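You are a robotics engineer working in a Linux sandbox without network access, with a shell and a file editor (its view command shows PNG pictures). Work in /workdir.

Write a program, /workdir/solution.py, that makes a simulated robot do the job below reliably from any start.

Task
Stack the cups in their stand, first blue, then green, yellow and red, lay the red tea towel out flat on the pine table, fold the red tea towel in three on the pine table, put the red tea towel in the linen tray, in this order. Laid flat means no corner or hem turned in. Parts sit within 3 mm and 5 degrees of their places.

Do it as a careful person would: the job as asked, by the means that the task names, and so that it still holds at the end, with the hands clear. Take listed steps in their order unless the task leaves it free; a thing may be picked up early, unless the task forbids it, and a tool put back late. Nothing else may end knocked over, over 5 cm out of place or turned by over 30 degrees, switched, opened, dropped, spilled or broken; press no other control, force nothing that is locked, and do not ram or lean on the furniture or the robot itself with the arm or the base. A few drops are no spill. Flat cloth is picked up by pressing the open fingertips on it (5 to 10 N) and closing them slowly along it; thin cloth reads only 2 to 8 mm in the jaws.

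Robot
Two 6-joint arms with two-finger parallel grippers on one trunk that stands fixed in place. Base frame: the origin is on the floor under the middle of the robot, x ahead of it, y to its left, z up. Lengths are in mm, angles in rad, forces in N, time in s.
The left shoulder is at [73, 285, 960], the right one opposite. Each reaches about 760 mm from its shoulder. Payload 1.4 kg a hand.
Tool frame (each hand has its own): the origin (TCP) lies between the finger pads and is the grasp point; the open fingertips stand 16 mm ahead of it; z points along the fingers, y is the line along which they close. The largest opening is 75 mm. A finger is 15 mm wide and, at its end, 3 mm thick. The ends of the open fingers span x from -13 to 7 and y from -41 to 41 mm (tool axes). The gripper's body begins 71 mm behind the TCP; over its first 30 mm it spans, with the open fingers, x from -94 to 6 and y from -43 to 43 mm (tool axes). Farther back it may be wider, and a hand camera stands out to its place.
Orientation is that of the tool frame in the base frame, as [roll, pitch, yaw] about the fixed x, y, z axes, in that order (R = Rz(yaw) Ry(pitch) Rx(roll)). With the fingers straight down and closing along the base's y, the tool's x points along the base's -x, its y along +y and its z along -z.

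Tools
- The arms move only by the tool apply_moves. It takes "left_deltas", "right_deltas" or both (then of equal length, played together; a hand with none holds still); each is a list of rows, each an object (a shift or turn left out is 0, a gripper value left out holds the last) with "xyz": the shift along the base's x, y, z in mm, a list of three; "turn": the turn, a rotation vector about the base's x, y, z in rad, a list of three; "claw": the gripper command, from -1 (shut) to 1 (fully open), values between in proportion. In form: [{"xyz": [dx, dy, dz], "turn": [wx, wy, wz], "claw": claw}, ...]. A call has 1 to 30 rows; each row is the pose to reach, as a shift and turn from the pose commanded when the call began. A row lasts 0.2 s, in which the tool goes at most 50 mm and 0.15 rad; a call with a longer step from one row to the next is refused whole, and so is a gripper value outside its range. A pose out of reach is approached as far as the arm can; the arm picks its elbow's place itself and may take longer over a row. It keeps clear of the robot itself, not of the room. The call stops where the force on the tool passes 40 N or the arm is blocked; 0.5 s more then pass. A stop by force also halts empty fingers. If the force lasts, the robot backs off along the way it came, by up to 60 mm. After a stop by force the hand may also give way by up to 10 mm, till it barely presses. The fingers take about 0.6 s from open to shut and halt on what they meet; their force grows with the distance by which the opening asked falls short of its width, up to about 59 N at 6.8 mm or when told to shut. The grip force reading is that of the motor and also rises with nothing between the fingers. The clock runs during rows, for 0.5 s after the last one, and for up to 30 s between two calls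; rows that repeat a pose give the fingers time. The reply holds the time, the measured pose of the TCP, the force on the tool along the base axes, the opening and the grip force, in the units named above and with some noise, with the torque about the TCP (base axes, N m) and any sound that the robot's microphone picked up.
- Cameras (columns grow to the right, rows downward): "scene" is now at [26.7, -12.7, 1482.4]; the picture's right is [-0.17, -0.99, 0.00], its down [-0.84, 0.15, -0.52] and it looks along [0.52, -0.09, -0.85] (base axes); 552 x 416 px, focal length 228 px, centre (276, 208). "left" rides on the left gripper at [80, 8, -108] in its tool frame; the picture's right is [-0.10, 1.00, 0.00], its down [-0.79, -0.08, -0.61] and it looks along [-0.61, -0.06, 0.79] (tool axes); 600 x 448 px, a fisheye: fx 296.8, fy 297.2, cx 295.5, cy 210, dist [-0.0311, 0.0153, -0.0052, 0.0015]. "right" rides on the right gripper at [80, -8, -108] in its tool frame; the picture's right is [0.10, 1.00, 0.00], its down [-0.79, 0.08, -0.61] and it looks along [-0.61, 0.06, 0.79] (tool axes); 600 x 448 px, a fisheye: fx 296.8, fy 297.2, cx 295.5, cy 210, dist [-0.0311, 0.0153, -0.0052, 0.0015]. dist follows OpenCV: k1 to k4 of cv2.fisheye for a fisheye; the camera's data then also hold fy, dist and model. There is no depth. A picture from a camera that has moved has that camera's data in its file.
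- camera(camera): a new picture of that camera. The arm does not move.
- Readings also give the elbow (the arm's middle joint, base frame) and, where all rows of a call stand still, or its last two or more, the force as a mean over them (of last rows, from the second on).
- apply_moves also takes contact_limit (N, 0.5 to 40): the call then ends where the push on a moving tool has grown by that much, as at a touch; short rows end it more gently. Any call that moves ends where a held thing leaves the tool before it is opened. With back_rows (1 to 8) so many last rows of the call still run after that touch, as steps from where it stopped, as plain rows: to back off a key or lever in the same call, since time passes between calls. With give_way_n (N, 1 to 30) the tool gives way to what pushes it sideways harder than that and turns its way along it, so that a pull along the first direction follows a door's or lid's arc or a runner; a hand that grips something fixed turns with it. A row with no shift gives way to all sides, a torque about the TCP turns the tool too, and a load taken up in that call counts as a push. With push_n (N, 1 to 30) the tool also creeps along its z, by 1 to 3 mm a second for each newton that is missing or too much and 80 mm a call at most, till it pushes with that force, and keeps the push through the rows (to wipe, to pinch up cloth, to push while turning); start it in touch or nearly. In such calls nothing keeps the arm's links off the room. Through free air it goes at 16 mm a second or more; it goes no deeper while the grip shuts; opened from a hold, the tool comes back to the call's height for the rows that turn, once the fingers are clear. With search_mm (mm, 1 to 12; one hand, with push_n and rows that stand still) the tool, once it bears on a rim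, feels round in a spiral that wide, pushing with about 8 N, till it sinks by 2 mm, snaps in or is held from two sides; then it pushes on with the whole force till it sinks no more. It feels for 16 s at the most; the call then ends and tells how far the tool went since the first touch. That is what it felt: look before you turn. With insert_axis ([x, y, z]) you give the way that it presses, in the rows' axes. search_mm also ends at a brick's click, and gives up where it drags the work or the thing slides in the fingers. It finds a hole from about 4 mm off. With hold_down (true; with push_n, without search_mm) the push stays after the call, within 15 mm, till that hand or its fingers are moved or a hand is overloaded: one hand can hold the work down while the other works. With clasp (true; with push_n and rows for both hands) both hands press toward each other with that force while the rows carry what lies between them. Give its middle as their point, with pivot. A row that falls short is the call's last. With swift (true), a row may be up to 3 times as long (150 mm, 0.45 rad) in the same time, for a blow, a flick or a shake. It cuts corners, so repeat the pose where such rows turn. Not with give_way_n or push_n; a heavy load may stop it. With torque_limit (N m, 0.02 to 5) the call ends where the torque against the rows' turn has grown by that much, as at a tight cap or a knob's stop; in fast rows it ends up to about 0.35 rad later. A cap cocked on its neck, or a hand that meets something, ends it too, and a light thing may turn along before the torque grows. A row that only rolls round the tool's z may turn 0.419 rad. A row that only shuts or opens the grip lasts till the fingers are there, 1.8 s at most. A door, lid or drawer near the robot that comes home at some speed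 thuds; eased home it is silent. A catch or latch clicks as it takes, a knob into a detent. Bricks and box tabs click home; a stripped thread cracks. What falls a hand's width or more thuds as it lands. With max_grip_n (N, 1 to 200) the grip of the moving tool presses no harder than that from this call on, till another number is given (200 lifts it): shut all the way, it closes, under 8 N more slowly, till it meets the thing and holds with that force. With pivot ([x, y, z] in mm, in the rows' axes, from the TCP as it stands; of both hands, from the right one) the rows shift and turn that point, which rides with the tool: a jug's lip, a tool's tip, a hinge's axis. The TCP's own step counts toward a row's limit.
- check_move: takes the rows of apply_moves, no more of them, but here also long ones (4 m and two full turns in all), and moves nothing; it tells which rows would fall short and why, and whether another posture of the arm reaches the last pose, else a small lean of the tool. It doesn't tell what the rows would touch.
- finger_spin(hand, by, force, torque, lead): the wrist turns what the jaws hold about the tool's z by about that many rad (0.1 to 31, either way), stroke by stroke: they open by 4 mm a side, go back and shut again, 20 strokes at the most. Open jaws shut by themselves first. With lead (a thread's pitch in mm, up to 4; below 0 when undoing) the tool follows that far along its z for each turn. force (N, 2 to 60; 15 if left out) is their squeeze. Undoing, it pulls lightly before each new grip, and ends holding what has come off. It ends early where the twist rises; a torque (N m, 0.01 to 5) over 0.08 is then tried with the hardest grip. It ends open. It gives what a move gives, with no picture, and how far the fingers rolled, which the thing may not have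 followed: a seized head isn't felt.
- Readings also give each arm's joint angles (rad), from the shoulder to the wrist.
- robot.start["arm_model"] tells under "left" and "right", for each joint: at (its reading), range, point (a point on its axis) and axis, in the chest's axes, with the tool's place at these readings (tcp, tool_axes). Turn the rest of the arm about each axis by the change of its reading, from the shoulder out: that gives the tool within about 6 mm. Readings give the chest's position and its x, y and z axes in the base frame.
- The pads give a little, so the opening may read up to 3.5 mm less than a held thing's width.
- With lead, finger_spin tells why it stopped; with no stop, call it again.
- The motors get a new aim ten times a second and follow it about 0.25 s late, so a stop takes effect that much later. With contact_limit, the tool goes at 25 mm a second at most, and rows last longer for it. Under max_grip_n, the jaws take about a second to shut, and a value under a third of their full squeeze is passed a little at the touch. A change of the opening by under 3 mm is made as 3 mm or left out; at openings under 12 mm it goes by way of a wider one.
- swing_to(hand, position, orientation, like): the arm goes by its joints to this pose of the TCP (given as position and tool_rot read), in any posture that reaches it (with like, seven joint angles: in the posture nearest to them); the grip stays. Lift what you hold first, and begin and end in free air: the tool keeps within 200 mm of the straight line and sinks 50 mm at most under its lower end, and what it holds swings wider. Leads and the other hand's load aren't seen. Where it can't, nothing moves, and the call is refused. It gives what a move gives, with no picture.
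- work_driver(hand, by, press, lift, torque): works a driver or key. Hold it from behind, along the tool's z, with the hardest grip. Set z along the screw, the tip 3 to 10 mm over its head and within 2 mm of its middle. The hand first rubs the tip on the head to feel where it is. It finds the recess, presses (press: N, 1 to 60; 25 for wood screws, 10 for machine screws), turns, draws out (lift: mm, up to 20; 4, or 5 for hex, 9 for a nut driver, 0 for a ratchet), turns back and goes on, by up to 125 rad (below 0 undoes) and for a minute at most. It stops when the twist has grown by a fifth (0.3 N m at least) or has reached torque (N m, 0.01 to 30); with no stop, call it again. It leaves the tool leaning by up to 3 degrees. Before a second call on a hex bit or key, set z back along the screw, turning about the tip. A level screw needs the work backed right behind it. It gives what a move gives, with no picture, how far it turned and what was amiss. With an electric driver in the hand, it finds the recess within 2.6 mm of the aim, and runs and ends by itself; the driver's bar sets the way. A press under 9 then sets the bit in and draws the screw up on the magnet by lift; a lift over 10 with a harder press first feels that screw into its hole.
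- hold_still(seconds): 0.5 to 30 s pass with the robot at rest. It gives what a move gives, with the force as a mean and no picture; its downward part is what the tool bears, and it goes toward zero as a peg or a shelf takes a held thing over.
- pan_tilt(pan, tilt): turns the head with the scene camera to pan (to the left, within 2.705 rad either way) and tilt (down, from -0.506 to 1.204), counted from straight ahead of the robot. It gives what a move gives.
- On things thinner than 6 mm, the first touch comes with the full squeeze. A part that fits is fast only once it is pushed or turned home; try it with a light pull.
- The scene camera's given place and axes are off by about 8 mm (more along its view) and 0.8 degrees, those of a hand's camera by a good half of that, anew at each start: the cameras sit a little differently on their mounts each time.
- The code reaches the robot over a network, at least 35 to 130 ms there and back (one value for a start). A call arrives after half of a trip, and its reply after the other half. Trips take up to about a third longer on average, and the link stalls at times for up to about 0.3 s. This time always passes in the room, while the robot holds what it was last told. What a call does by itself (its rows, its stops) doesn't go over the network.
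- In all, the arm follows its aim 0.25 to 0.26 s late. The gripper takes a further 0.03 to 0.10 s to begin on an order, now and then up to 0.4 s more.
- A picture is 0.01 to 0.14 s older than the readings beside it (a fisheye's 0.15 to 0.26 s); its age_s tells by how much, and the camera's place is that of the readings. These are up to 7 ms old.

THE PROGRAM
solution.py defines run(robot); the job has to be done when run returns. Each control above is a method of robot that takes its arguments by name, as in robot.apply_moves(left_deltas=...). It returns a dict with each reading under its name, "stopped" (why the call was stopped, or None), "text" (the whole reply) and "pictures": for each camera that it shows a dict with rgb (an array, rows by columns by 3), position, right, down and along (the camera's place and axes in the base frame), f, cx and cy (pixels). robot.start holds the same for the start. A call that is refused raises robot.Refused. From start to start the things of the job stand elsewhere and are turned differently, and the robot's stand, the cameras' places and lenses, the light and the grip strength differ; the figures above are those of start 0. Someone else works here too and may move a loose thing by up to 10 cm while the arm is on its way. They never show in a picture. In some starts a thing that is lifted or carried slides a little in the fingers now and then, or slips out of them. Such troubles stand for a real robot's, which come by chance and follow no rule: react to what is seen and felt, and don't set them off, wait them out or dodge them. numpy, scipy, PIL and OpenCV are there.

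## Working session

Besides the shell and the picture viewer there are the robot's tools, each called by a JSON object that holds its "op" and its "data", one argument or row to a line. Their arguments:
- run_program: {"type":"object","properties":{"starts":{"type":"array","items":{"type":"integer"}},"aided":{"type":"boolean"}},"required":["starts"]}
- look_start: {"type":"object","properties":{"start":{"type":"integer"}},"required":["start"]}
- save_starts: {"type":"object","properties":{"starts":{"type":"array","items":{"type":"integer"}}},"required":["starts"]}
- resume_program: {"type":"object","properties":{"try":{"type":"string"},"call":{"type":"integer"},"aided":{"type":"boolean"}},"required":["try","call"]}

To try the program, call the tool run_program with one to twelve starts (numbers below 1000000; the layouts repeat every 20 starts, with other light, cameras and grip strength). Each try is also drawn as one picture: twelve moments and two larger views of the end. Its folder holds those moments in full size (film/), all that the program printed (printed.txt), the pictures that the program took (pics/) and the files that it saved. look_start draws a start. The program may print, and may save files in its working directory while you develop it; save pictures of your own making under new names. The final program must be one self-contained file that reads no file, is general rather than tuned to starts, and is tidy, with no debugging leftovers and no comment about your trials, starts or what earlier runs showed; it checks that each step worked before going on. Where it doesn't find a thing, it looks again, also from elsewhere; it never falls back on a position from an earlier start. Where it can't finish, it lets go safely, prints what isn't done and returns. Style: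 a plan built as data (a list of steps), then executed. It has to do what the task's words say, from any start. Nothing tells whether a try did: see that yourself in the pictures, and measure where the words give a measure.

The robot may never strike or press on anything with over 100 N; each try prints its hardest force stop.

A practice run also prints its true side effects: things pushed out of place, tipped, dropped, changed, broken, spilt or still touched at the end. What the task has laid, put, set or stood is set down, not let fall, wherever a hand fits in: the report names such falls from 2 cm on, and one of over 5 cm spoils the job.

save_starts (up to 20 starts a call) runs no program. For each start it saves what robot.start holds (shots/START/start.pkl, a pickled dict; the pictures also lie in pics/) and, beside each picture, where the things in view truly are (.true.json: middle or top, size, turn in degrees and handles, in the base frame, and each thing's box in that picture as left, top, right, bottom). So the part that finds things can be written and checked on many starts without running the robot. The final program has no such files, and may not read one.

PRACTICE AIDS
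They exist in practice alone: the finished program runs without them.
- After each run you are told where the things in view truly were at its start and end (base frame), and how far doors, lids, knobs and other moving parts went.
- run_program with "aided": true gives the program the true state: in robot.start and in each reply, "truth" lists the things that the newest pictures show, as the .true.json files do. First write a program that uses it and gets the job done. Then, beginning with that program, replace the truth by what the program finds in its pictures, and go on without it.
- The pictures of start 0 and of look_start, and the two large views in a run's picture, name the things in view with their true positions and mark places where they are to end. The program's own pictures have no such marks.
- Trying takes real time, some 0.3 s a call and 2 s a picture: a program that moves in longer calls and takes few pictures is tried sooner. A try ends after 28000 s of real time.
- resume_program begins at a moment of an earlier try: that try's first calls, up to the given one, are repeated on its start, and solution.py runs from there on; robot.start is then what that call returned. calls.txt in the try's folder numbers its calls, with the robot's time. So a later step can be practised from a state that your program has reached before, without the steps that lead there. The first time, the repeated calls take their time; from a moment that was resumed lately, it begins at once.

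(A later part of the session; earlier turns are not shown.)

```bash
cd /workdir; cat src/i_pinching.py src/j_outline.py
```

```text
# ---------------------------------------------------------------- handling cloth

OTHER = {"left": "right", "right": "left"}
SIDE = {"left": 1, "right": -1}
FINGER_END = np.array([2.0, 0.0, 16.0])
TOUCH_Z = TABLE_Z + 6
JOINT_STIFFNESS = 1000 * np.array([80.0, 80.0, 80.0, 10.0, 10.0, 10.0])
HELD_OPENING, WIPE_OPENING = 0.8, 14.0
POSTURES = sorted((0.8 * toe ** 2 + lean ** 2, toe, lean)
                  for toe, lean in product(deg(np.arange(-96, 97, 6)), deg(np.arange(-24, 118, 3))))
PINCH_POSTURES = [(cost, toe, lean) for cost, toe, lean in POSTURES if abs(toe) < deg(55) and lean < deg(64)]


class Spot(NamedTuple):
    """A place for the fingertips. They close across the heading yaw; tilt swings them ahead of the robot."""
    point: np.ndarray
    yaw: float = 0.0
    tilt: float = 0.0

    def at(self, height):
        return self._replace(point=at_height(self.point, TOUCH_Z + height))

    def by(self, shift):
        return self._replace(point=self.point + shift)


def abreast(middle, span, yaw=0.0, toe=0.0, turn=0.0):
    """Spots for both hands side by side, facing yaw; each hand toes in, and both turn, by the angles given."""
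    across = heading(yaw + np.pi / 2)
    return {hand: Spot(middle + SIDE[hand] * span / 2 * across, yaw + turn - SIDE[hand] * toe) for hand in HANDS}


def elbow_room(hand, spots):
    """The way to the other hand, and how far this one may reach out along it."""
    if OTHER[hand] not in spots:
        return UP, np.inf
    gap = level(spots[OTHER[hand]].point - spots[hand].point)
    own, other = (hand_points(50.0) @ tool(spots[name].yaw).T @ unit(gap) for name in (hand, OTHER[hand]))
    return unit(gap), (length(gap) + own.max() + other.min()) / 2 - 9


class Pincher:
    """Takes hold of cloth and moves it."""

    def __init__(self, worker):
        self.worker, self.rig, self.arms = worker, worker.rig, worker.arms
        self.spots, self.holders = {}, set()
        self.heights = None

    def mind_room(self):
        self.heights = self.worker.room.heights({"towel"}, 8.0)
        self.heights[self.heights <= BOARD_TOP] = TABLE_Z - 8

    def posture(self, hand, spots, postures=POSTURES, margin=0.07):
        """Joint angles that put the fingertips on the hand's spot: as upright and as true to its heading
        as the room, the other hand and an easy bend of the elbow allow. None if there are none."""
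        point, yaw, tilt = spots[hand]
        way, room = elbow_room(hand, spots)
        points, least, best = np.vstack([hand_points(50.0), FINGER_END]), np.inf, None
        for cost, toe, lean in postures:
            if cost > least:
                break
            axes = rot([0, -tilt, 0]) @ tool(yaw + toe, lean)
            pose = point - axes @ FINGER_END + 5 * abs(np.sin(lean)) * UP, axes
            q = self.arms[hand].solve(pose)
            cost += 4 * max(EASY_ELBOW - q[2], 0) ** 2
            if (cost < least and joint_margin(q) > margin and ((carried(pose, points) - point) @ way).max() < room
                    and self.worker.fits(hand, pose, self.heights, points, 2.0, margin)):
                least, best = cost, q
        return best

    def can_pinch(self, hand, spots):
        return self.posture(hand, {**self.spots, **spots}, PINCH_POSTURES) is not None

    def on_floor(self, spot):
        return spot.at(self.worker.room.floor(spot.point) - TABLE_Z)

    def fingertips(self, hand):
        return carried(self.arms[hand].pose, FINGER_END)

    def joints(self, hand):
        """Joint angles for the hand's spot, or for one a little above it."""
        for rise in (0, 10, 20, 45):
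            q = self.posture(hand, {**self.spots, hand: self.spots[hand].by(rise * UP)})
            if q is not None:
                return q
        raise Slip("the %s hand cannot reach %s" % (hand, np.round(self.spots[hand].point)))

    def glide(self, *stages, step=22.0, opening=None, free=True):
        """Takes the fingertips along straight lines through the stages, each a spot for every hand."""
        tracks, before = {hand: [self.arms[hand].goal] for hand in stages[0]}, dict(self.spots)
        try:
            for stage in stages:
                parts = int(max(length(spot.point - self.spots[hand].point) for hand, spot in stage.items()) / 45) + 1
                first = dict(self.spots)
                for share in np.linspace(0, 1, parts + 1)[1:]:
                    self.spots.update({hand: Spot(*(a + share * (b - a) for a, b in zip(first[hand], spot)))
                                       for hand, spot in stage.items()})
                    goals = {hand: self.joints(hand) for hand in stage}
                    rows = max(max(length(forward(hand, q)[0] - forward(hand, tracks[hand][-1])[0]) / step,
                                   np.abs(q - tracks[hand][-1]).max() / (0.006 * step)) for hand, q in goals.items())
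                    for hand, q in goals.items():
                        tracks[hand] += list(np.linspace(tracks[hand][-1], q, max(round(rows), 1) + 1)[1:])
        except Slip:
            self.spots = before
            raise
        claws = None if opening is None else {hand: [claw_for(opening)] for hand in tracks}
        done = self.rig.follow({hand: track[1:] for hand, track in tracks.items()}, claws, free)
        if not done:
            self.spots.update({hand: self.spots[hand]._replace(point=self.fingertips(hand)) for hand in tracks})
        return done

    def carry(self, *stages, step=20.0):
        """A glide during which the cloth has to stay in the fingers."""
        for _ in range(3):
            done = self.glide(*stages, step=step, free=False)
            if self.holding(self.holders) != self.holders:
                break
            if done:
                return
            hand = min(stages[0])
            stages = stages[np.argmin([length(stage[hand].point - self.spots[hand].point) for stage in stages]):]
        raise Slip("the towel slipped")

    def moved(self, hands, shift):
        return {hand: self.spots[hand].by(shift) for hand in hands}

    def hover(self, spots):
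        """Brings the open hands to where their fingers point at the spots from a little way off."""
        self.spots.update({hand: spot.by(10 * UP) for hand, spot in spots.items()})
        poses = {hand: self.arms[hand].pose_at(self.joints(hand)) for hand in spots}
        poses = {hand: shifted(pose, 10 * UP - 85 * pose[1][:, 2]) for hand, pose in poses.items()}
        self.spots.update({hand: spots[hand]._replace(point=carried(pose, FINGER_END)) for hand, pose in poses.items()})
        self.rig.follow({hand: self.worker.route(hand, pose) for hand, pose in poses.items()}, {hand: [1.0] for hand in spots})

    def bear(self, hand, force, shifts):
        """Joint aims that take the goal through the shifts and press the fingertips down without
        letting them slide."""
        arm = self.arms[hand]
        track = [arm.solve(shifted(arm.pose_at(arm.goal), shift)) for shift in shifts]
        arm.goal = track[-1]
        give = jacobian(hand, arm.goal)[:3].T @ -UP / JOINT_STIFFNESS
        return [aim + part * give for aim, part in zip(arm.aims(track)[0], np.broadcast_to(force, len(track)))]

    def press(self, hands, force):
        """Presses the fingertips down on their spots, going deeper till the table is felt."""
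        for hand in hands:
            self.arms[hand].goal = self.joints(hand)
        done = self.rig.send({hand: self.bear(hand, force * np.linspace(0, 1, 4), np.zeros((4, 3))) for hand in hands})
        for _ in range(3):
            hands = [hand for hand in hands if self.arms[hand].force[2] < 0.55 * force]
            if not done or not hands:
                break
            done = self.rig.send({hand: self.bear(hand, force, [-3.5 * UP]) for hand in hands})
        return done

    def stroke(self, shifts, force, *openings):
        """Moves the pressing fingertips along the cloth, a row for each opening."""
        shares = np.linspace(0, 1, len(openings) + 1)[1:, None]
        self.spots.update({hand: self.spots[hand].by(shift) for hand, shift in shifts.items()})
        return self.rig.send({hand: self.bear(hand, force, shares * shift) for hand, shift in shifts.items()},
                             {hand: [claw_for(opening) for opening in openings] for hand in shifts})

    def work_fingers(self, hands, *openings):
        return self.rig.call([{hand: (self.arms[hand].aim, claw_for(opening)) for hand in hands} for opening in openings], {})

    def pinch(self, spots, opening, force, feeds=None):
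        """Presses the fingertips on the cloth, shuts them and lifts them a little. While it shuts,
        a hand moves along its feed, so that one finger leaves the cloth under it where it is."""
        self.glide({hand: spot.by(55 * UP) for hand, spot in spots.items()}, opening=opening)
        pressed = self.glide({hand: spot.by(8 * UP) for hand, spot in spots.items()}, step=13.0, free=False)
        self.spots.update(spots)
        pressed = self.press(spots, force if pressed else force / 2)
        trace("pressed", *[err(self.rig, hand) for hand in spots])
        if not (pressed and feeds and self.stroke({hand: feeds[hand] * opening / 2 for hand in spots}, force, 0.0, 0.0)):
            self.work_fingers(spots, 0.0)
        trace("pinched", *[err(self.rig, hand) for hand in spots])
        for _ in range(2):
            if self.glide({hand: self.spots[hand].at(30) for hand in spots}, step=12.0, free=False):
                break
        self.holders |= self.holding(spots)
        for hand in spots: trace("PINCH", hand, opening, force, bool(feeds), "roll %.0f lean %.0f elbow %.2f" % (np.degrees(self.arms[hand].q[5]), np.degrees(np.arccos(-self.arms[hand].pose[1][2, 2])), self.arms[hand].q[2]), self.arms[hand].opening)

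    def holding(self, hands):
        return {hand for hand in hands if self.arms[hand].opening > HELD_OPENING}

    def rise(self, hands):
        self.holders -= set(hands)
        with suppress(Slip):
            self.glide(self.moved(hands, 25 * UP), self.moved(hands, 90 * UP), step=18.0, free=False)

    def let_go(self, hands, opening=40.0):
        self.work_fingers(hands, opening / 2, opening)
        self.rise(hands)

    def smooth_out(self, ways, opening, force):
        """Lets go with the fingertips on the table, so that the outer finger draws the pleat out."""
        self.spots.update({hand: self.on_floor(self.spots[hand]) for hand in ways})
        self.press(ways, force)
        trace("smooth", *[err(self.rig, hand) for hand in ways])
        openings = np.linspace(0, opening, 5)
        if not self.stroke({hand: way * opening / 2 for hand, way in ways.items()}, force, *openings[1:]):
            self.work_fingers(ways, opening)
        trace("smoothed", *[err(self.rig, hand) for hand in ways])
        self.rise(ways)

    def wipe(self, hand, spot, shift, force):
        """Draws the cloth over the table with the shut fingertips."""
        spot = self.on_floor(spot)
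        if not (self.can_pinch(hand, {hand: spot}) and self.can_pinch(hand, {hand: spot.by(shift)})):
            raise Slip("the %s hand has no room to wipe" % hand)
        self.glide({hand: spot.by(45 * UP)}, opening=WIPE_OPENING)
        self.glide({hand: spot.by(8 * UP)}, step=13.0, free=False)
        self.spots[hand] = spot
        if self.press([hand], force):
            trace("wipe", err(self.rig, hand))
            self.stroke({hand: shift}, force, *[WIPE_OPENING] * int(length(shift) / 8 + 2))
        trace("wiped", shift, err(self.rig, hand))
        self.rise([hand])

    def shake(self):
        """Shakes the hanging cloth out."""
        self.rig.call([{hand: (shifted(self.arms[hand].aim, -drop * UP), None) for hand in self.holders}
                       for drop in (120, 120, 0, 0) * 4], {"swift": True})

    def park(self, hands=HANDS):
        self.spots = {hand: spot for hand, spot in self.spots.items() if hand not in hands}
        self.worker.park(hands)

    def span(self):
        return length(self.spots["left"].point - self.spots["right"].point)

    def stretch(self, most):
        """Parts the hands till the cloth between them pulls; returns how far apart they then are."""
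        while True:
            across = unit(self.spots["left"].point - self.spots["right"].point)
            apart = length(self.fingertips("left") - self.fingertips("right"))
            trace("stretch", self.span(), apart, self.arms["left"].opening, self.arms["right"].opening)
            if self.span() - apart > 14 or self.span() > most:
                return apart
            self.carry({hand: self.spots[hand].by(13 * SIDE[hand] * across) for hand in HANDS}, step=14.0)


# ---------------------------------------------------------------- the towel as it lies

TOWEL_HALF = np.array([225.0, 150.0])
CLOTH_Z, PLAN_STEP, BORDER_STEP, CORNER_ROUNDING = TABLE_Z + 2, 2.0, 3.0, 5.0


class Flaw(NamedTuple):
    """A place on a rectangle's rim, the nearest point of the towel's border, and the gap between them."""
    place: np.ndarray
    border: np.ndarray
    gap: float


def disc(radius):
    size = 2 * int(round(radius / PLAN_STEP)) + 1
    return cv2.getStructuringElement(cv2.MORPH_ELLIPSE, (size, size))


class Outline:
    """The towel from above, as one picture shows it. size is the share of its full area that it covers."""

    def __init__(self, view, area, hidden=()):
        self.grid = area.grid(PLAN_STEP)
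        seen = view.look(clear_of(view, hidden), self.grid) > 0.99
        red = blur(view.look(redness(view).astype(np.float32), self.grid), 0.7) * seen
        red = red > np.clip(0.27 * np.percentile(red, 99), 0.09, 0.22)
        solid = cv2.morphologyEx(red.astype(np.uint8), cv2.MORPH_OPEN, disc(2))
        self.mask = largest(cv2.morphologyEx(solid, cv2.MORPH_CLOSE, disc(12)))
        self.size = self.mask.sum() * PLAN_STEP ** 2 / (4 * TOWEL_HALF.prod())
        self.points = self.grid[self.mask]
        self.border = self.trace_border() if self.size > 0.004 else None

    def trace_border(self):
        cells = max(cv2.findContours(self.mask.astype(np.uint8), cv2.RETR_EXTERNAL, cv2.CHAIN_APPROX_NONE)[0], key=len)[:, 0]
        points = ndimage.gaussian_filter1d(self.grid[cells[:, 1], cells[:, 0]], 1.0, 0, mode="wrap")
        way = np.r_[0, np.cumsum(length(np.diff(points, axis=0)))]
        return np.array([np.interp(np.arange(0, way[-1], BORDER_STEP), way, values) for values in points.T]).T

    def extreme(self, way, near=None, reach=50.0):
        """The point of the border that lies farthest along a way, of those near a point; or None."""
        border = self.border if near is None else self.border[length(level(self.border - near)) < reach]
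        if not len(border):
            return None
        depth = border @ way
        return border[depth > depth.max() - 1.5].mean(0)

    def around(self, point, radius=60.0):
        return self.points[length(level(self.points - point)) < radius]

    def angle(self, tip, radius=60.0):
        """The angle that the cloth fills round a point of the border."""
        return 2 * len(self.around(tip, radius)) * (PLAN_STEP / radius) ** 2

    def inmost(self):
        """Points of the towel, those deepest within its outline first."""
        depth = ndimage.distance_transform_edt(self.mask)[::6, ::6]
        return self.grid[::6, ::6][depth > 0][np.argsort(-depth[depth > 0])]

    def rectangle(self):
        """The smallest rectangle round the towel, its x along the side that points ahead."""
        centre, sides, angle = cv2.minAreaRect(self.border[:, :2].astype(np.float32))
        quarters = int(round(angle / 90))
        return Slab(np.array(centre), deg(angle - 90 * quarters), np.roll(sides, quarters) / 2 + PLAN_STEP / 2, CLOTH_Z)

    def shortfall(self, half):
        """How far the border is from a rectangle of the given size, where it is so most."""
        fitted = self.rectangle()
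        rim = Slab(fitted.centre, fitted.yaw, half, CLOTH_Z)
        gaps = cdist(rim.world(rim.rim(4.0, 0.0)[0]), self.border)
        return float(max(gaps.min(1).max(), gaps.min(0).max()))

    def fitted(self, half):
        """The rectangle of about the given size that most of the border follows."""
        def slab(x):
            return Slab(x[:2], x[2] / 200, half - x[3], CLOTH_Z)

        rough = self.rectangle()
        return slab(least_squares(lambda x: np.r_[slab(x).outside(self.border), 3 * (x[3] - 3)],
                                  np.r_[rough.centre, 200 * rough.yaw, 3.0], loss="cauchy", f_scale=2.0, max_nfev=25).x)

    def flaw(self, half):
        """Where the border stays farthest from that rectangle, whose corners a picture shows rounded."""
        fitted = self.fitted(half)
        rim = fitted.rim(4.0, 0.0)[0]
        gaps = cdist(fitted.world(rim), self.border)
        excess = gaps.min(1) - np.maximum(CORNER_ROUNDING - length(fitted.half - np.abs(rim)) / 2, 0)
        worst = excess.argmax()
        return Flaw(fitted.world(rim[worst]), self.border[gaps[worst].argmin()], float(max(excess[worst], gaps.min(0).max())))
```

```bash
cd /workdir; cat src/k_towel.py src/l_plan.py
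```

```text
# ---------------------------------------------------------------- spreading, folding and putting away the towel

TOWEL_LENGTH, TOWEL_WIDTH = 2 * TOWEL_HALF
PACKET_HALF = TOWEL_HALF / [3, 1]
HANG_Z, NEAREST_X, CROWN_YAW = TOUCH_Z + 490, 240.0, deg(20)
PINCH_OPENING, PINCH_FORCE, SMOOTH_FORCE = 46.0, 9.0, 4.0
HEM_INSET, HEM_LENGTHS, LEAST_DIAGONAL = 10.0, (222.0, 315.0), 400.0
FLAW, MENDS, MOST_TRIES = 9.5, 4, 60
CREASE_INSET, CREASE_BACK, RIB_OPENING, RIB_AHEAD = 30.0, 19.0, 75.0, 14.0


@dataclass
class Corner:
    """A corner of the towel's outline, the way out of it, and where and how to pinch beside it."""
    tip: np.ndarray
    outward: np.ndarray
    inset: np.ndarray
    yaw: float
    feed: np.ndarray = None
    angle: float = np.pi / 2


class Launderer:
    """Works on the towel in the lane between the tray and the stand, its length pointing ahead."""

    def __init__(self, worker):
        self.worker, self.rig, self.hands = worker, worker.rig, Pincher(worker)
        self.near = self.middle = None
        self.doubted = False

    @property
    def room(self):
        return self.worker.room

    def find_lane(self):
        """The table's near edge, and the middle of a lane that keeps off the tray and the stand."""
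        room = self.room
        self.hands.mind_room()
        self.near = room.table.centre[0] - TABLE_HALF[0] + 4
        heights, middles = room.heights({"towel"}, 0.0), np.arange(-200.0, 250.0, 4.0)
        things = (heights > TABLE_Z + 3) & (room.table.outside(room.grid) < -5) & (room.grid[..., 0] > MOUNT_FRONT)
        gaps = np.abs(room.grid[things][:, 1] - middles[:, None]) - TOWEL_HALF[1]
        tall = gaps[:, heights[things] > TRAY_TOP].min(1, initial=np.inf)
        cost = 4 * np.maximum(26 - gaps.min(1), 0) + 3 * np.maximum(45 - tall, 0) + np.maximum(105 - tall, 0)
        self.middle = middles[(cost + 0.1 * np.abs(middles)).argmin()]

    def place(self, ahead, left, height):
        """A point given from the middle of the lane's near end."""
        return np.array([self.near + ahead, self.middle + left, TOUCH_Z + height])

    def in_lane(self, span, *path):
        """Stages for both hands in the lane, from pairs of x and height."""
        return [abreast(self.place(x - self.near, 0, height), span) for x, height in path]

    def outline(self, view, area):
        outline = Outline(view, area, [cup.world(CUP_HULL) for colour, cup in self.room.all_cups().items() if colour == "red"])
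        return None if outline.border is None else outline

    def survey(self, whole=True):
        """The towel as the scene camera sees it; with whole, the things round it are found anew too."""
        table, view = self.room.table, self.rig.look("scene")
        if whole:
            self.worker.follow_stock(view)
            self.find_lane()
        outline = self.outline(view, Slab(table.centre, table.yaw, table.half + 30, CLOTH_Z))
        if outline is None:
            raise Failure("the towel is not to be seen")
        self.room.heap[:] = 0
        self.room.heap[self.room.cells(outline.points)] = 70 if outline.size < 0.35 else 35
        trace("SURVEY", outline.size, 2 * outline.rectangle().half, outline.flaw(TOWEL_HALF).gap, outline.shortfall(PACKET_HALF), "lane", self.middle, truth_text())
        return outline

    def sharpen(self, hand, corner, doubt):
        """Measures a corner anew with a hand's camera; False if it is not within the doubt of its place."""
        outline = self.outline(self.rig.look(hand), Slab(corner.tip[:2], 0.0, np.full(2, doubt + 50), CLOTH_Z))
        tip = outline and outline.extreme(corner.outward, corner.tip, doubt + 25)
        trace("sharpen", hand, corner.tip, None if tip is None else tip - corner.tip)
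        if tip is None or length(tip - corner.tip) > doubt:
            return False
        corner.tip, corner.angle = tip, outline.angle(tip, 14.0)
        return True

    def spots_for(self, corners, deeper=0.0):
        """Where to pinch beside the corners: a little farther in, if a hand has no room there."""
        def spot(corner, depth):
            return self.hands.on_floor(Spot(corner.tip + corner.inset - depth * corner.outward, corner.yaw))

        spots = {hand: spot(corner, deeper) for hand, corner in corners.items()}
        for hand, corner in corners.items():
            for depth in deeper + np.array([0, 8, 16, 28, 42]):
                spots[hand] = spot(corner, depth)
                if self.hands.can_pinch(hand, spots):
                    break
            else:
                raise Slip("the %s hand has no room to pinch" % hand)
        return spots

    def take(self, corners, opening=PINCH_OPENING, force=PINCH_FORCE):
        """Pinches the towel beside the corners, one for each hand; a miss is tried again farther in.
        Where a hand's camera does not bear a corner out, the scene camera is asked once more."""
        missing = corners
        for tries in range(4):
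            self.hands.hover(self.spots_for(missing))
            agreed = [self.sharpen(hand, corner, 25.0) for hand, corner in missing.items()]
            if not tries:
                self.doubted = not (all(agreed) or self.doubted)
                if self.doubted:
                    raise Slip("the towel is not where it was")
            feeds = {hand: corner.feed for hand, corner in missing.items() if corner.feed is not None}
            self.hands.pinch(self.spots_for(missing, 4.0 * tries), opening + 6 * tries, force + tries, feeds)
            missing = {hand: corner for hand, corner in corners.items() if hand not in self.hands.holders}
            if not missing:
                return
            self.hands.let_go(missing)
        raise Slip("the fingers do not catch the towel")

    def end_corners(self, outline, facing):
        """The corners of the side that faces a heading, for both hands; None if it is no short hem."""
        one = outline.extreme(heading(facing - deg(45)))
        tips = sorted((one, outline.extreme(heading(facing + deg(45)), one, TOWEL_WIDTH + 40)), key=lambda tip: -tip[1])
        across = unit(tips[0] - tips[1])
        yaw = wrap(bearing(across) - np.pi / 2)
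        body = -heading(yaw) * np.sign(np.cos(yaw - facing))
        trace("end", np.degrees(facing), *tips, length(tips[0] - tips[1]), np.degrees([outline.angle(tip) for tip in tips]))
        if not HEM_LENGTHS[0] < length(tips[0] - tips[1]) < HEM_LENGTHS[1] or max(map(outline.angle, tips)) > deg(140):
            return None
        return {hand: Corner(tip, unit(SIDE[hand] * across - body), HEM_INSET * body - 24 * SIDE[hand] * across, yaw,
                             -SIDE[hand] * across) for hand, tip in zip(HANDS, tips)}

    def put_down(self):
        """Lays whatever the hands still hold in the lane, and takes them away."""
        hands = self.hands
        holders = hands.holding(hands.holders)
        idle = [hand for hand in hands.spots if hand not in holders]
        if idle:
            hands.let_go(idle)
            hands.park(idle)
        if holders and max(hands.spots[hand].point[2] for hand in holders) > TOUCH_Z + 60:
            for point in (170, 0, 400), (170, 0, 200), (230, 0, 35):
                stage = abreast(self.place(*point), 200.0 * (len(holders) - 1))
                with suppress(Slip):
                    hands.glide({hand: stage[hand] for hand in holders}, free=False)
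        if holders:
            hands.let_go(holders)
        hands.park()

    def take_anywhere(self, hand, outline):
        """Pinches the towel where it lies thickest, if possible well away from the tray's rim."""
        hands = self.hands
        points = sorted(outline.inmost(), key=lambda point: abs(self.room.tray.outside(point)) < 60)
        spots = (hands.on_floor(Spot(point, -SIDE[hand] * deg(30))) for point in points)
        spot = first(spot for spot in spots if hands.can_pinch(hand, {hand: spot}))
        for opening in (50.0, 65.0, 75.0) if spot else ():
            hands.hover({hand: spot})
            hands.pinch({hand: spot}, opening, 3.0 if outline.size < 0.3 else PINCH_FORCE)
            if hands.holders:
                return
            hands.let_go([hand])
        raise Slip("the fingers do not catch the towel")

    def shift_aside(self):
        """Lifts the heap and piles it up again on the free spot that is farthest to the left."""
        hands, room = self.hands, self.room
        outline = self.survey()
        spots = room.table.grid(10.0, 110.0).reshape(-1, 3)
        spots = spots[(room.heights({"towel"}, 100.0)[room.cells(spots)] <= TABLE_Z) & (spots[:, 0] < 540)]
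        if not len(spots):
            raise Failure("there is no room to put the towel aside")
        spot = Spot(spots[(spots[:, 1] - 0.1 * np.abs(spots[:, 0] - self.near - 200)).argmax()])
        try:
            self.take_anywhere("left", outline)
            hands.carry({"left": hands.spots["left"].at(330)}, {"left": spot.at(360)}, {"left": spot.at(45)})
            hands.let_go(["left"])
        finally:
            self.put_down()
        self.worker.search()

    def trail(self, holder, hang=480, last=190):
        """Trails the hanging towel over the table so that its lowest corner is left lying free;
        returns the way in which that tail points."""
        side = SIDE[holder]
        start, end = self.place(75, -20 - side * 85, hang), self.place(380, 25 + side * 95, last)
        self.hands.carry({holder: Spot(self.place(170, 0, hang + 40))}, {holder: Spot(start + 30 * UP)}, step=26.0)
        self.hands.carry({holder: Spot(start)}, {holder: Spot(end)})
        return unit(level(start - end))

    def take_tail(self, hand, way):
        outline = self.survey(whole=False)
        tip = outline.extreme(way)
        outward = unit(tip - outline.around(tip, 70.0).mean(0))
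        self.doubted = True
        self.take({hand: Corner(tip, outward, -20 * outward, bearing(-outward))})

    def release(self, hand):
        self.hands.let_go([hand])
        self.hands.park([hand])

    def hand_over(self, giver):
        """Lets the towel hang from the other hand alone."""
        side = SIDE[giver]
        self.hands.carry({giver: Spot(self.place(160, side * 140, 350)), OTHER[giver]: Spot(self.place(160, -side * 50, 500))})
        self.release(giver)

    def take_corner(self, outline):
        """Gets a corner into the right hand, for the lowest point of a hanging towel is one."""
        self.take_anywhere("left", outline)
        way = self.trail("left", 370, 70)
        self.release("left")
        try:
            self.take_tail("right", way)
        except Slip:
            self.put_down()
            self.take_tail("left", way)
            self.take_tail("right", self.trail("left"))
            self.hand_over("left")

    def take_diagonal(self):
        """Gets the corner opposite to the right hand's into the other hand; returns their span."""
        for holder in ("right", "left", "right"):
            self.take_tail(OTHER[holder], self.trail(holder))
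            self.hands.carry(abreast(self.place(220, 60, 400), 380, 0.0, deg(20)))
            span = self.hands.stretch(505)
            trace("DIAGONAL", span, truth_text())
            self.rig.look("scene")
            if span > LEAST_DIAGONAL:
                return span
            self.hand_over(holder)
            self.hands.shake()
        raise Slip("no two opposite corners were found")

    def lay_crown(self, outline):
        """Lays the towel down from two opposite corners. It then lies doubled along its diagonal,
        as a rule with a short hem free on the right."""
        self.take_corner(outline)
        span = self.take_diagonal()
        end = self.place(min(205, 425 - self.near), -125, 14) + span / 2 * heading(CROWN_YAW + np.pi / 2)
        stages = [abreast(end + ahead * heading(CROWN_YAW) + height * UP, span, CROWN_YAW, deg(20))
                  for ahead, height in ((285, 300), (260, 235), (0, 0))]
        x, y, _ = stages[-1]["left"].point
        stages[-1]["left"].point[:] = max(x, self.near + 45), y - max(self.near + 45 - x, 0) / 4, TRAY_TOP + 25
        self.hands.carry(*stages)
        self.hands.let_go(HANDS)

    def hang(self, x):
        """Lifts the towel clear of the table by the held hem, and draws that taut; returns its span."""
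        span = min(self.hands.span(), 240.0)
        middle = (self.hands.spots["left"].point + self.hands.spots["right"].point) / 2
        self.hands.carry(*self.in_lane(span - 12, ((middle[0] + self.near + 250) / 2, 250), (x, HANG_Z - TOUCH_Z)), step=26.0)
        span = self.hands.stretch(320) + 2
        trace("HANG", span)
        self.rig.look("scene")
        return span

    def lay_toward(self, corners):
        """Hangs the towel by the corners, drags it toward the robot, so that its far end lies smooth,
        and drops the rest on it."""
        self.take(corners)
        span, last = self.hang(590.0), max(NEAREST_X, self.near + 25)
        self.hands.carry(*self.in_lane(span, (650, 470), (last, 190), (last + 60, 14)))
        self.hands.let_go(HANDS)

    def lay_away(self, corners):
        """Hangs the towel by its far corners and lays it out, drawing it up over the table's edge."""
        wanted = self.near + TOWEL_LENGTH + 12
        inset = np.clip(wanted - self.farthest(TOWEL_WIDTH - 2 * PINCH_OPENING), HEM_INSET, 45)
        for corner in corners.values():
            corner.inset = corner.inset - (inset - HEM_INSET) * heading(corner.yaw)
        self.take(corners)
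        span = self.hang(self.near + 90)
        far = min(wanted - inset, self.farthest(span))
        trace("away", wanted, far, inset, span)
        self.hands.carry(*self.in_lane(span, (self.near - 25, 470), (self.near - 15, 400), (self.near + 200, 200),
                                       (far - 70, 35), (far, 6)), step=18.0)
        self.hands.smooth_out({hand: heading(SIDE[hand] * np.pi / 2) for hand in HANDS},
                              min((TOWEL_WIDTH - span) / 2 + 12, 75.0), SMOOTH_FORCE)

    def farthest(self, span):
        """How far ahead both hands can bring their fingertips down with their elbows still bent."""
        for x in np.arange(770.0, 600.0, -5.0):
            spots = self.in_lane(span, (x, 0))[0]
            postures = [self.hands.posture(hand, spots) for hand in HANDS]
            if all(q is not None and q[2] > 0.72 for q in postures):
                return x
        return 600.0

    def mend_corner(self, towel, flaw):
        """Draws the towel in from a corner, which rolls out what is turned under there,
        and then draws that corner out to its place."""
        signs, gap = np.sign(towel.local(flaw.place)), flaw.gap + CORNER_ROUNDING
        hand, place = "left" if signs[1] > 0 else "right", towel.world(towel.half * signs)
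        outward = unit(towel.world(signs) - towel.world([0, 0]))
        corner = Corner(flaw.border, outward, -18 * outward, towel.yaw)
        self.hands.hover(self.spots_for({hand: corner}))
        self.sharpen(hand, corner, 20.0)
        trace("MEND", hand, signs, gap, np.degrees(corner.angle))
        if corner.angle > deg(112):
            self.hands.wipe(hand, Spot(place - (2 * gap + 14) * outward, towel.yaw), -(2 * gap + 6) * outward, SMOOTH_FORCE)
            corner.tip = place - 2 * gap * outward
            self.hands.hover(self.spots_for({hand: corner}))
            self.sharpen(hand, corner, 45.0)
        self.hands.wipe(hand, Spot(corner.tip + corner.inset, towel.yaw), place + 5 * outward - corner.tip, SMOOTH_FORCE)

    def lies_flat(self, outline, slack=0.0):
        return (outline.size > 0.925 - slack / 400 and outline.flaw(TOWEL_HALF).gap < FLAW + slack
                and self.room.table.outside(outline.border).max() < 6 + slack)

    def lies_folded(self, outline, slack=0.0):
        return 0.28 < outline.size < 0.39 + slack / 400 and outline.shortfall(PACKET_HALF) < 17 + slack

    def lies_in_tray(self, outline):
        sides = np.sort(2 * outline.rectangle().half)
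        trace("TRAY", self.room.tray.outside(outline.border).max(), sides, self.room.tray.local(outline.points.mean(0)))
        return self.room.tray.outside(outline.border).max() < 12 and 0.28 < outline.size < 0.42 and sides[1] > 260

    def spread(self):
        """Lays the towel by one end and then by the other, for the free end straightens as it hangs."""
        facing, lays, mends = None, 0, 0
        for tries in range(MOST_TRIES):
            outline = self.survey()
            if self.lies_flat(outline, min(tries // 8, 4) + 2 * (mends == MENDS)):
                return
            towel, flaw = outline.fitted(TOWEL_HALF), outline.flaw(TOWEL_HALF)
            mendable = outline.size > 0.88 and flaw.gap < 40 and length(towel.half - np.abs(towel.local(flaw.place))) < 50
            facing = np.pi if facing is None and outline.size > 0.85 else facing
            corners = facing is not None and lays < 6 and outline.size > 0.3 and self.end_corners(outline, facing)
            try:
                if mendable and mends < MENDS:
                    trace("DO", "mend")
                    mends += 1
                    self.mend_corner(towel, flaw)
                elif corners:
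                    trace("DO", "away" if facing == 0 else "toward")
                    lays, mends = lays + 1, 0
                    self.lay_away(corners) if facing == 0 else self.lay_toward(corners)
                    facing = np.pi if facing == 0 else 0
                else:
                    trace("DO", "crown")
                    facing, lays = CROWN_YAW - deg(56), 0
                    self.lay_crown(outline)
                self.hands.park()
            except Slip as slip:
                trace("SLIP", slip)
                facing, lays, mends = None if self.hands.holders else facing, lays + 1, MENDS
                self.put_down()
        raise Failure("the towel does not lie flat")

    def fold(self):
        """Pinches a crease across the towel a third of the way along, draws the towel back within
        easy reach, and lays the crease on the far hem, which leaves three layers."""
        hands, outline = self.hands, self.survey()
        if not self.lies_flat(outline, 8.0):
            raise Slip("the towel does not lie flat")
        towel = outline.rectangle()
        ahead, left = heading(towel.yaw), heading(towel.yaw + np.pi / 2)

        def corner(hand, x, end, along):
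            side = SIDE[hand]
            return Corner(towel.world([x, side * towel.half[1]]), unit(end * ahead + side * left),
                          along * ahead - CREASE_INSET * side * left, towel.yaw + np.pi / 2)

        self.take({hand: corner(hand, -towel.half[0], -1, towel.half[0] * 2 / 3) for hand in HANDS})
        span = hands.span()
        far = max(self.near + 190, 470.0) - towel.centre[0]

        def stage(back, height):
            return abreast(towel.world([far - back, 0], TOUCH_Z + height), span, towel.yaw, turn=np.pi / 2)

        hands.carry({hand: spot.by(-30 * ahead).at(150) for hand, spot in hands.spots.items()}, stage(190, 160), step=16.0)
        self.rig.look("scene")
        ends = {hand: corner(hand, far, 1, 0.0) for hand in HANDS}
        for path in ([(140, 108)], [(75, 48)], [(CREASE_BACK + 10, 18), (CREASE_BACK, 8)]):
            for hand in HANDS:
                self.sharpen(hand, ends[hand], 45.0)
            trace("far", truth_text())
            middle = (ends["left"].tip + ends["right"].tip) / 2
            yaw = bearing(ends["left"].tip - ends["right"].tip) - np.pi / 2
            hands.carry(*[abreast(at_height(middle - back * heading(yaw), TOUCH_Z + height), span, yaw, turn=np.pi / 2)
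                          for back, height in path], step=14.0)
        trace("laid", *[err(self.rig, hand) for hand in HANDS])
        self.rig.look("left")
        hands.let_go(HANDS, 26.0)
        hands.park()
        if not self.lies_folded(self.survey()):
            raise Slip("the towel is not folded in three")

    def carry_packet(self, packet):
        """Pinches a rib across the folded towel's left end, and lays the towel lengthwise into the tray."""
        hands = self.hands
        ahead, left, inset = heading(packet.yaw), heading(packet.yaw + np.pi / 2), RIB_OPENING / 2 + 6
        rib = Corner(packet.world(packet.half), unit(ahead + left), (RIB_AHEAD - packet.half[0]) * ahead - inset * left, packet.yaw)
        self.take({"left": rib}, RIB_OPENING, PINCH_FORCE + 5)
        hang = 2 * packet.half[1] - inset - RIB_OPENING / 2
        hands.carry({"left": Spot(packet.world([0, 30], TOUCH_Z + 160), packet.yaw)},
                    {"left": Spot(packet.world([0, -20], TOUCH_Z + hang + 60), packet.yaw)}, step=18.0)
        self.worker.follow_stock(self.rig.look("scene"))
        tray = self.room.tray
        last = packet.half[1] - hang + 16

        def over(x, height):
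            point = tray.world([x, 14.0], TOUCH_Z + height)
            return {"left": Spot(point, tray.yaw + np.pi / 2, np.clip((point[0] + 0.7 * height - 480) / 260, 0, 1.3))}

        hands.carry(over(0, hang + 60), over(last + hang + 34, hang + 55))
        self.rig.look("scene")
        hands.carry(over(last + hang + 14, hang + 10), over(last + 56, 72), over(last + 88, 14), over(last + 2, 10), step=16.0)
        hands.smooth_out({"left": -1.3 * heading(tray.yaw)}, RIB_OPENING, 3.0)
        hands.park()

    def put_away(self):
        for _ in range(4):
            outline = self.survey()
            if self.lies_in_tray(outline):
                return
            if not self.lies_folded(outline, 4.0):
                break
            try:
                self.carry_packet(outline.rectangle())
            except Slip as slip:
                trace("SLIP", slip)
                self.put_down()
        raise Slip("the towel does not lie folded in the tray")


# ---------------------------------------------------------------- the plan

class Step(NamedTuple):
    """A part of the job. Its action checks its own result. After a mishap, clear sets down what is
    held and takes the hands away; redo names the step from which the work can be taken up again."""
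    name: str
    action: Callable
    clear: Callable = None
    redo: str = None


def make_plan(worker):
    launderer = Launderer(worker)
    stacker = Stacker(worker, launderer.shift_aside)
    spread = "lay the towel out flat"
    return [Step("find the things on the table", worker.calibrate),
            *[Step("stack the %s cup" % colour, partial(stacker.stack, colour), stacker.clear) for colour in CUP_CHROMA],
            Step(spread, launderer.spread, launderer.put_down),
            Step("fold the towel in three", launderer.fold, launderer.put_down, spread),
            Step("put the towel in the tray", launderer.put_away, launderer.put_down, spread)]


def attempt(name, action):
    """Does an action; returns what went wrong, or None."""
    try:
        action()
    except Exception as trouble:
        print("Could not %s: %s" % (name, trouble))
        trace("TROUBLE", name, trouble, "" if isinstance(trouble, Failure) else _tb.format_exc())
        return trouble
    trace("DONE", name)
    return None


def execute(plan, setbacks=4):
    """Does the steps in their order; returns the names of those that are left undone."""
    names, index = [step.name for step in plan], 0
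    while index < len(plan):
        step = plan[index]
        trouble = attempt(step.name, step.action)
        if trouble is None:
            index += 1
            continue
        stuck = step.clear and attempt("clear the hands", step.clear)
        if stuck or not (isinstance(trouble, Slip) and step.redo and setbacks):
            break
        index, setbacks = names.index(step.redo), setbacks - 1
    return names[index:]


def run(robot):
    undone = execute(make_plan(Worker(robot)))
    print("Not done: " + "; ".join(undone) if undone else "The job is done.")
```

```bash
cd /workdir; grep -n "def stand_at" -A48 src/d_things.py; grep -n "def find_stand" -A22 src/d_things.py; cat dev/harness.py; cat dev/e12.py dev/e14.py; cat dev/build.sh
```

```text
475:def stand_at(spot, views, hidden, storeys):
476-    """The stand that the hands' views show near a spot, with so many cups in it; or None."""
477-    rough = Body(at_height(spot, TABLE_Z))
478-    views = [view for view in views if view.fisheye and view.sees(rough.world(STAND_DISC)).mean() > 0.7]
479-    views = sorted(views, key=lambda view: length(view.position - rough.position))[:5]
480-    pile = [rough.world(CUP_BODY + seat_height(storey) * UP) for storey in range(storeys)]
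481-    fits = [fit_disc(rough, view, hidden + pile) for view in views]
482-    trace("stand_at", spot, *fits)
483-    if not fits or np.median([fit.match for fit in fits]) < 0.4:
484-        return None
485-    turns = deg(np.arange(0, 90, 1.5))
486-    scores = sum(wire_scores(view, [Body(fit.position, rot_z(turn)) for turn in turns], clear_of(view, hidden))
487-                 for view, fit in zip(views, fits))
488-    turn = turns[ndimage.gaussian_filter1d(scores, 1.5, mode="wrap").argmax()]
489-    return Body(np.median([fit.position for fit in fits], 0), rot_z(turn), np.median([fit.match for fit in fits]))
490-
491-
492-def find_stand(views, table, hidden, colours):
493-    """The stand anywhere on the table, or None."""
494-    return first(stand_at(spot, views, hidden, len(colours)) for spot in stand_spots(views, table, colours))
495-
496-
497-def find_slab(view, image, table, half, top):
498-    """The board or the tray: the rectangle of its size that the image fills best."""
499-    grid = table.grid(4.0, -40.0)
500-    plan = view.look(image, np.dstack([grid[..., :2], np.full(grid.shape[:2], top)])) * (table.outside(grid) < -6)
501-    span = np.arange(-55, 56) * 4.0
502-    cells = np.dstack(np.meshgrid(span, span, 0.0, indexing="ij"))
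503-    best = (-np.inf, None)
504-    for yaw in deg(np.arange(-90, 90, 2)):
505-        outside = Slab(np.zeros(2), yaw, half, top).outside(cells)
506-        inner, ring = (outside < 0) & (outside > -25), (outside > 0) & (outside < 20)
507-        contrast = cv2.filter2D(plan.astype(np.float32), -1, (inner / inner.sum() - ring / ring.sum()).astype(np.float32))
508-        index = np.unravel_index(contrast.argmax(), contrast.shape)
509-        if contrast[index] > best[0]:
510-            best = (contrast[index], Slab(grid[index][:2], table.yaw + yaw, half, top))
511-    return best[1] if best[0] > 0.25 else None
512-
513-
514-def find_board(view, table):
515-    return find_slab(view, greyness(view), table, BOARD_HALF, BOARD_TOP)
516-
517-
518-def find_tray(view, table, least=0.4):
519-    """The tray is darker than the pine round it, and brown; None if its outline is not clear."""
520-    grid = table.grid(8.0, 10.0)
521-    dark = ramp(np.percentile(view.look(view.light, grid), 60) - view.light, 0.2, 0.55)
522-    brown = 1 - ramp(length(view.chroma - [0.48, 0.49]), 0.25, 0.4)
523-    tray = find_slab(view, dark * brown, table, TRAY_HALF, (TRAY_FLOOR + TRAY_TOP) / 2)
492:def find_stand(views, table, hidden, colours):
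493-    """The stand anywhere on the table, or None."""
494-    return first(stand_at(spot, views, hidden, len(colours)) for spot in stand_spots(views, table, colours))
495-
496-
497-def find_slab(view, image, table, half, top):
498-    """The board or the tray: the rectangle of its size that the image fills best."""
499-    grid = table.grid(4.0, -40.0)
500-    plan = view.look(image, np.dstack([grid[..., :2], np.full(grid.shape[:2], top)])) * (table.outside(grid) < -6)
501-    span = np.arange(-55, 56) * 4.0
502-    cells = np.dstack(np.meshgrid(span, span, 0.0, indexing="ij"))
503-    best = (-np.inf, None)
504-    for yaw in deg(np.arange(-90, 90, 2)):
505-        outside = Slab(np.zeros(2), yaw, half, top).outside(cells)
506-        inner, ring = (outside < 0) & (outside > -25), (outside > 0) & (outside < 20)
507-        contrast = cv2.filter2D(plan.astype(np.float32), -1, (inner / inner.sum() - ring / ring.sum()).astype(np.float32))
508-        index = np.unravel_index(contrast.argmax(), contrast.shape)
509-        if contrast[index] > best[0]:
510-            best = (contrast[index], Slab(grid[index][:2], table.yaw + yaw, half, top))
511-    return best[1] if best[0] > 0.25 else None
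512-
513-
514-def find_board(view, table):

import pickle as _pk, os as _os, copy as _copy, sys as _sys, traceback as _tb
np.set_printoptions(precision=2,suppress=True,linewidth=200)
SPY=[None]
def _plain(x):
    if isinstance(x,(Body,Slab)): return (type(x).__name__,{k:_plain(v) for k,v in x.__dict__.items()})
    if isinstance(x,dict): return {k:_plain(v) for k,v in x.items()}
    return _copy.deepcopy(x)
def _unplain(x):
    if isinstance(x,tuple) and len(x)==2 and isinstance(x[0],str) and x[0] in('Body','Slab','Cup'): return globals()[x[0]](**x[1])
    if isinstance(x,dict): return {k:_unplain(v) for k,v in x.items()}
    return x
class Spy:
    """dev only: records every call, and the worker's state after it"""
    def __init__(s,robot):
        s._r=robot; s.start=robot.start; s.Refused=robot.Refused; s.log=open('log.pk2','wb'); _pk.dump((0,'start',{},robot.start),s.log); s.limit=1e9; s.n=0; s.truth=robot.start.get('truth'); s.w=None; s.states={}; s.extra={}
        SPY[0]=s; s.file=open('trace.txt','w'); s.clock=0
    def snap(s):
        w=s.w
        if w is None or w.room is None: return
        s.states[s.n]=dict(cal=_plain(w.rig.calibration.__dict__),arms={h:_plain({k:v for k,v in a.__dict__.items() if k!='calibration'}) for h,a in w.arms.items()},
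            room=_plain({k:v for k,v in w.room.__dict__.items() if k not in('grid','heap')}),heap=tuple(i.astype(np.int16) for i in np.nonzero(w.room.heap))+(w.room.heap[w.room.heap>0].astype(np.uint8),),extra=_plain(s.extra))
    def __getattr__(s,name):
        f=getattr(s._r,name)
        def call(**kw):
            s.snap(); s.n+=1
            
            if s.clock>s.limit: raise KeyboardInterrupt
            r=f(**kw); _pk.dump((s.n,name,kw,r),s.log); s.clock=r.get('clock',s.clock)
            if r.get('truth') and r.get('pictures'): s.truth=r['truth']
            if r.get('stopped'): trace('[stopped]',r['stopped'][:150])
            return r
        return call
    def save(s):
        s.snap(); s.log.close(); _pk.dump(s.states,open('states.pkl','wb')); s.file.close()
        if s.w and s.w.room: _pk.dump((s.w.rig.calibration.__dict__,s.w.room.table.__dict__),open('cal2.pkl','wb'))
def begin(robot,run=None,call=None):
    spy=Spy(robot)
    if run: spy.start=_pk.load(open('/workdir/runs/013_start12/log.pkl','rb'))[0][2] if 'left_position' not in robot.start else robot.start
    w=spy.w=Worker(spy)
    if run:
        st=_pk.load(open('/workdir/runs/%s/states.pkl'%run,'rb'))[call]; spy.n=call; spy.extra=_unplain(st['extra'])
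        w.rig.calibration.__dict__.update(st['cal'])
        for h in HANDS: w.arms[h].__dict__.update(st['arms'][h])
        room=_unplain(st['room']); w.room=Room(room['table']); w.room.__dict__.update(room); w.room.heap[st['heap'][:2]]=st['heap'][2]
    return spy,w
def guarded(spy,f):
    try: f()
    except Failure as e: print('FAIL',e); trace('FAIL',e)
    except KeyboardInterrupt: print('TIME LIMIT'); trace('FAIL','time limit')
    except Exception: print(_tb.format_exc()[-1500:])
    finally:
        import resource; trace('END','MB',resource.getrusage(resource.RUSAGE_SELF).ru_maxrss//1024,'cpu',resource.getrusage(resource.RUSAGE_SELF).ru_utime); spy.save()
def T(name): return [t for t in SPY[0].truth or [] if name in t['name']]
def err(rig,h):
    a=rig.arms[h]; p,R=a.pose; g,G=a.pose_at(a.goal)
    return 'pos %s err %s rot %s F %s open %.1f'%(p.round(1),(p-g).round(1),np.degrees(turn_of(R@G.T)).round(1),a.force,a.opening)
def _dots(im,px,col,s=1,o=(0,0),r=1):
    for u in (np.asarray(px).reshape(-1,2)-o+.5)*s-.5:
        if np.all(np.abs(u)<5000): cv2.circle(im,tuple(np.round(u*8).astype(int)),int(r*8),col,-1,cv2.LINE_AA,3)
def _b(b): return '%s y%.0f t%.1f m%.2f'%(b.position.round(1),np.degrees(b.yaw),np.degrees(b.tilt),b.match)
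def trace(tag,*a):
    n=SPY[0].n if SPY[0] else 0
    views=[x for x in a if isinstance(x,View)]
    print(n,'%.0fs'%SPY[0].clock,tag,*[_b(x) if isinstance(x,Body) else (str(x.round(1)).replace('\n','') if isinstance(x,np.ndarray) else round(x,2) if isinstance(x,float) else x) for x in a if not isinstance(x,View)],file=SPY[0].file,flush=True)
    if views and tag=='side':
        v=views[0]; B=[x for x in a if isinstance(x,Body)]; c=np.round(v.project(B[1].position+75*UP)).astype(int); o=np.clip(c-[70,110],0,[460,228])
        im=cv2.resize(v.rgb[o[1]:o[1]+220,o[0]:o[0]+140,::-1],None,fx=3,fy=3,interpolation=cv2.INTER_CUBIC)
        _dots(im,outline(v,B[0].world(CUP_BODY),30)[1],(255,255,255),3,o); _dots(im,v.project(B[1].world(wire_points(np.arange(151,0,-12.)))),(255,0,255),3,o)
        cv2.imwrite('t%03d_side.jpg'%n,im[::-1,::-1])
    if views and tag in('see','both'):
        v=views[0]; im=cv2.resize(v.rgb[...,::-1],None,fx=2,fy=2,interpolation=cv2.INTER_CUBIC); B=[x for x in a if isinstance(x,Body)]
        _dots(im,outline(v,B[1].world(CUP_BODY),40)[1],(255,255,255),2); _dots(im,v.project(B[1].world(HANDLE_LINE)),(255,0,255),2); _dots(im,v.project(B[1].world(CUP_MOUTH[::3])),(255,255,0),2)
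        if tag=='both': _dots(im,v.project(B[3].world(wire_points(np.arange(151,0,-10.)))),(255,0,255),2); _dots(im,v.project(B[3].world(STAND_DISC[:48:2])),(255,0,0),2)
        cv2.imwrite('t%03d_%s.jpg'%(n,tag),im[:600,200:1000])
START=int((_os.getcwd().split('start')[-1]).split('_')[0]) if 'start' in _os.getcwd() else int(_os.environ.get('V',0))
FAKE='fake' in _sys.argv[0]
def truth_text():
    t=T('towel') if SPY[0] else None
    if not t: return ''
    t=t[0]; c=np.array(t['own_corners'],float)
    return 'TRUE %.2f top %d %s sides %s'%(t['lies_open'],t['top_z'],str(c.round().astype(int).tolist()).replace(' ',''),length(c-np.roll(c,-1,0)).round().astype(int))
def run(robot):
    spy,w=begin(robot,'013_start12',27) if FAKE else begin(robot)
    def f():
        plan=make_plan(w); print(execute(plan[5:] if FAKE else plan[:1]+plan[5:]))
    guarded(spy,f)
def run(robot):
    spy,w=begin(robot); spy.limit=1500
    def f():
        plan=make_plan(w); undone=execute(plan); print('undone',undone)
        if len(undone)>3 and w.room and w.room.stand and w.room.tray: print('undone',execute(plan[5:]))
    guarded(spy,f)
#!/bin/bash
# build.sh experiment.py... : sources + harness + experiment
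cd /workdir; cat src/[a-y]*.py dev/harness.py "$@" > solution.py; python3 -m py_compile solution.py && wc -l solution.py
```

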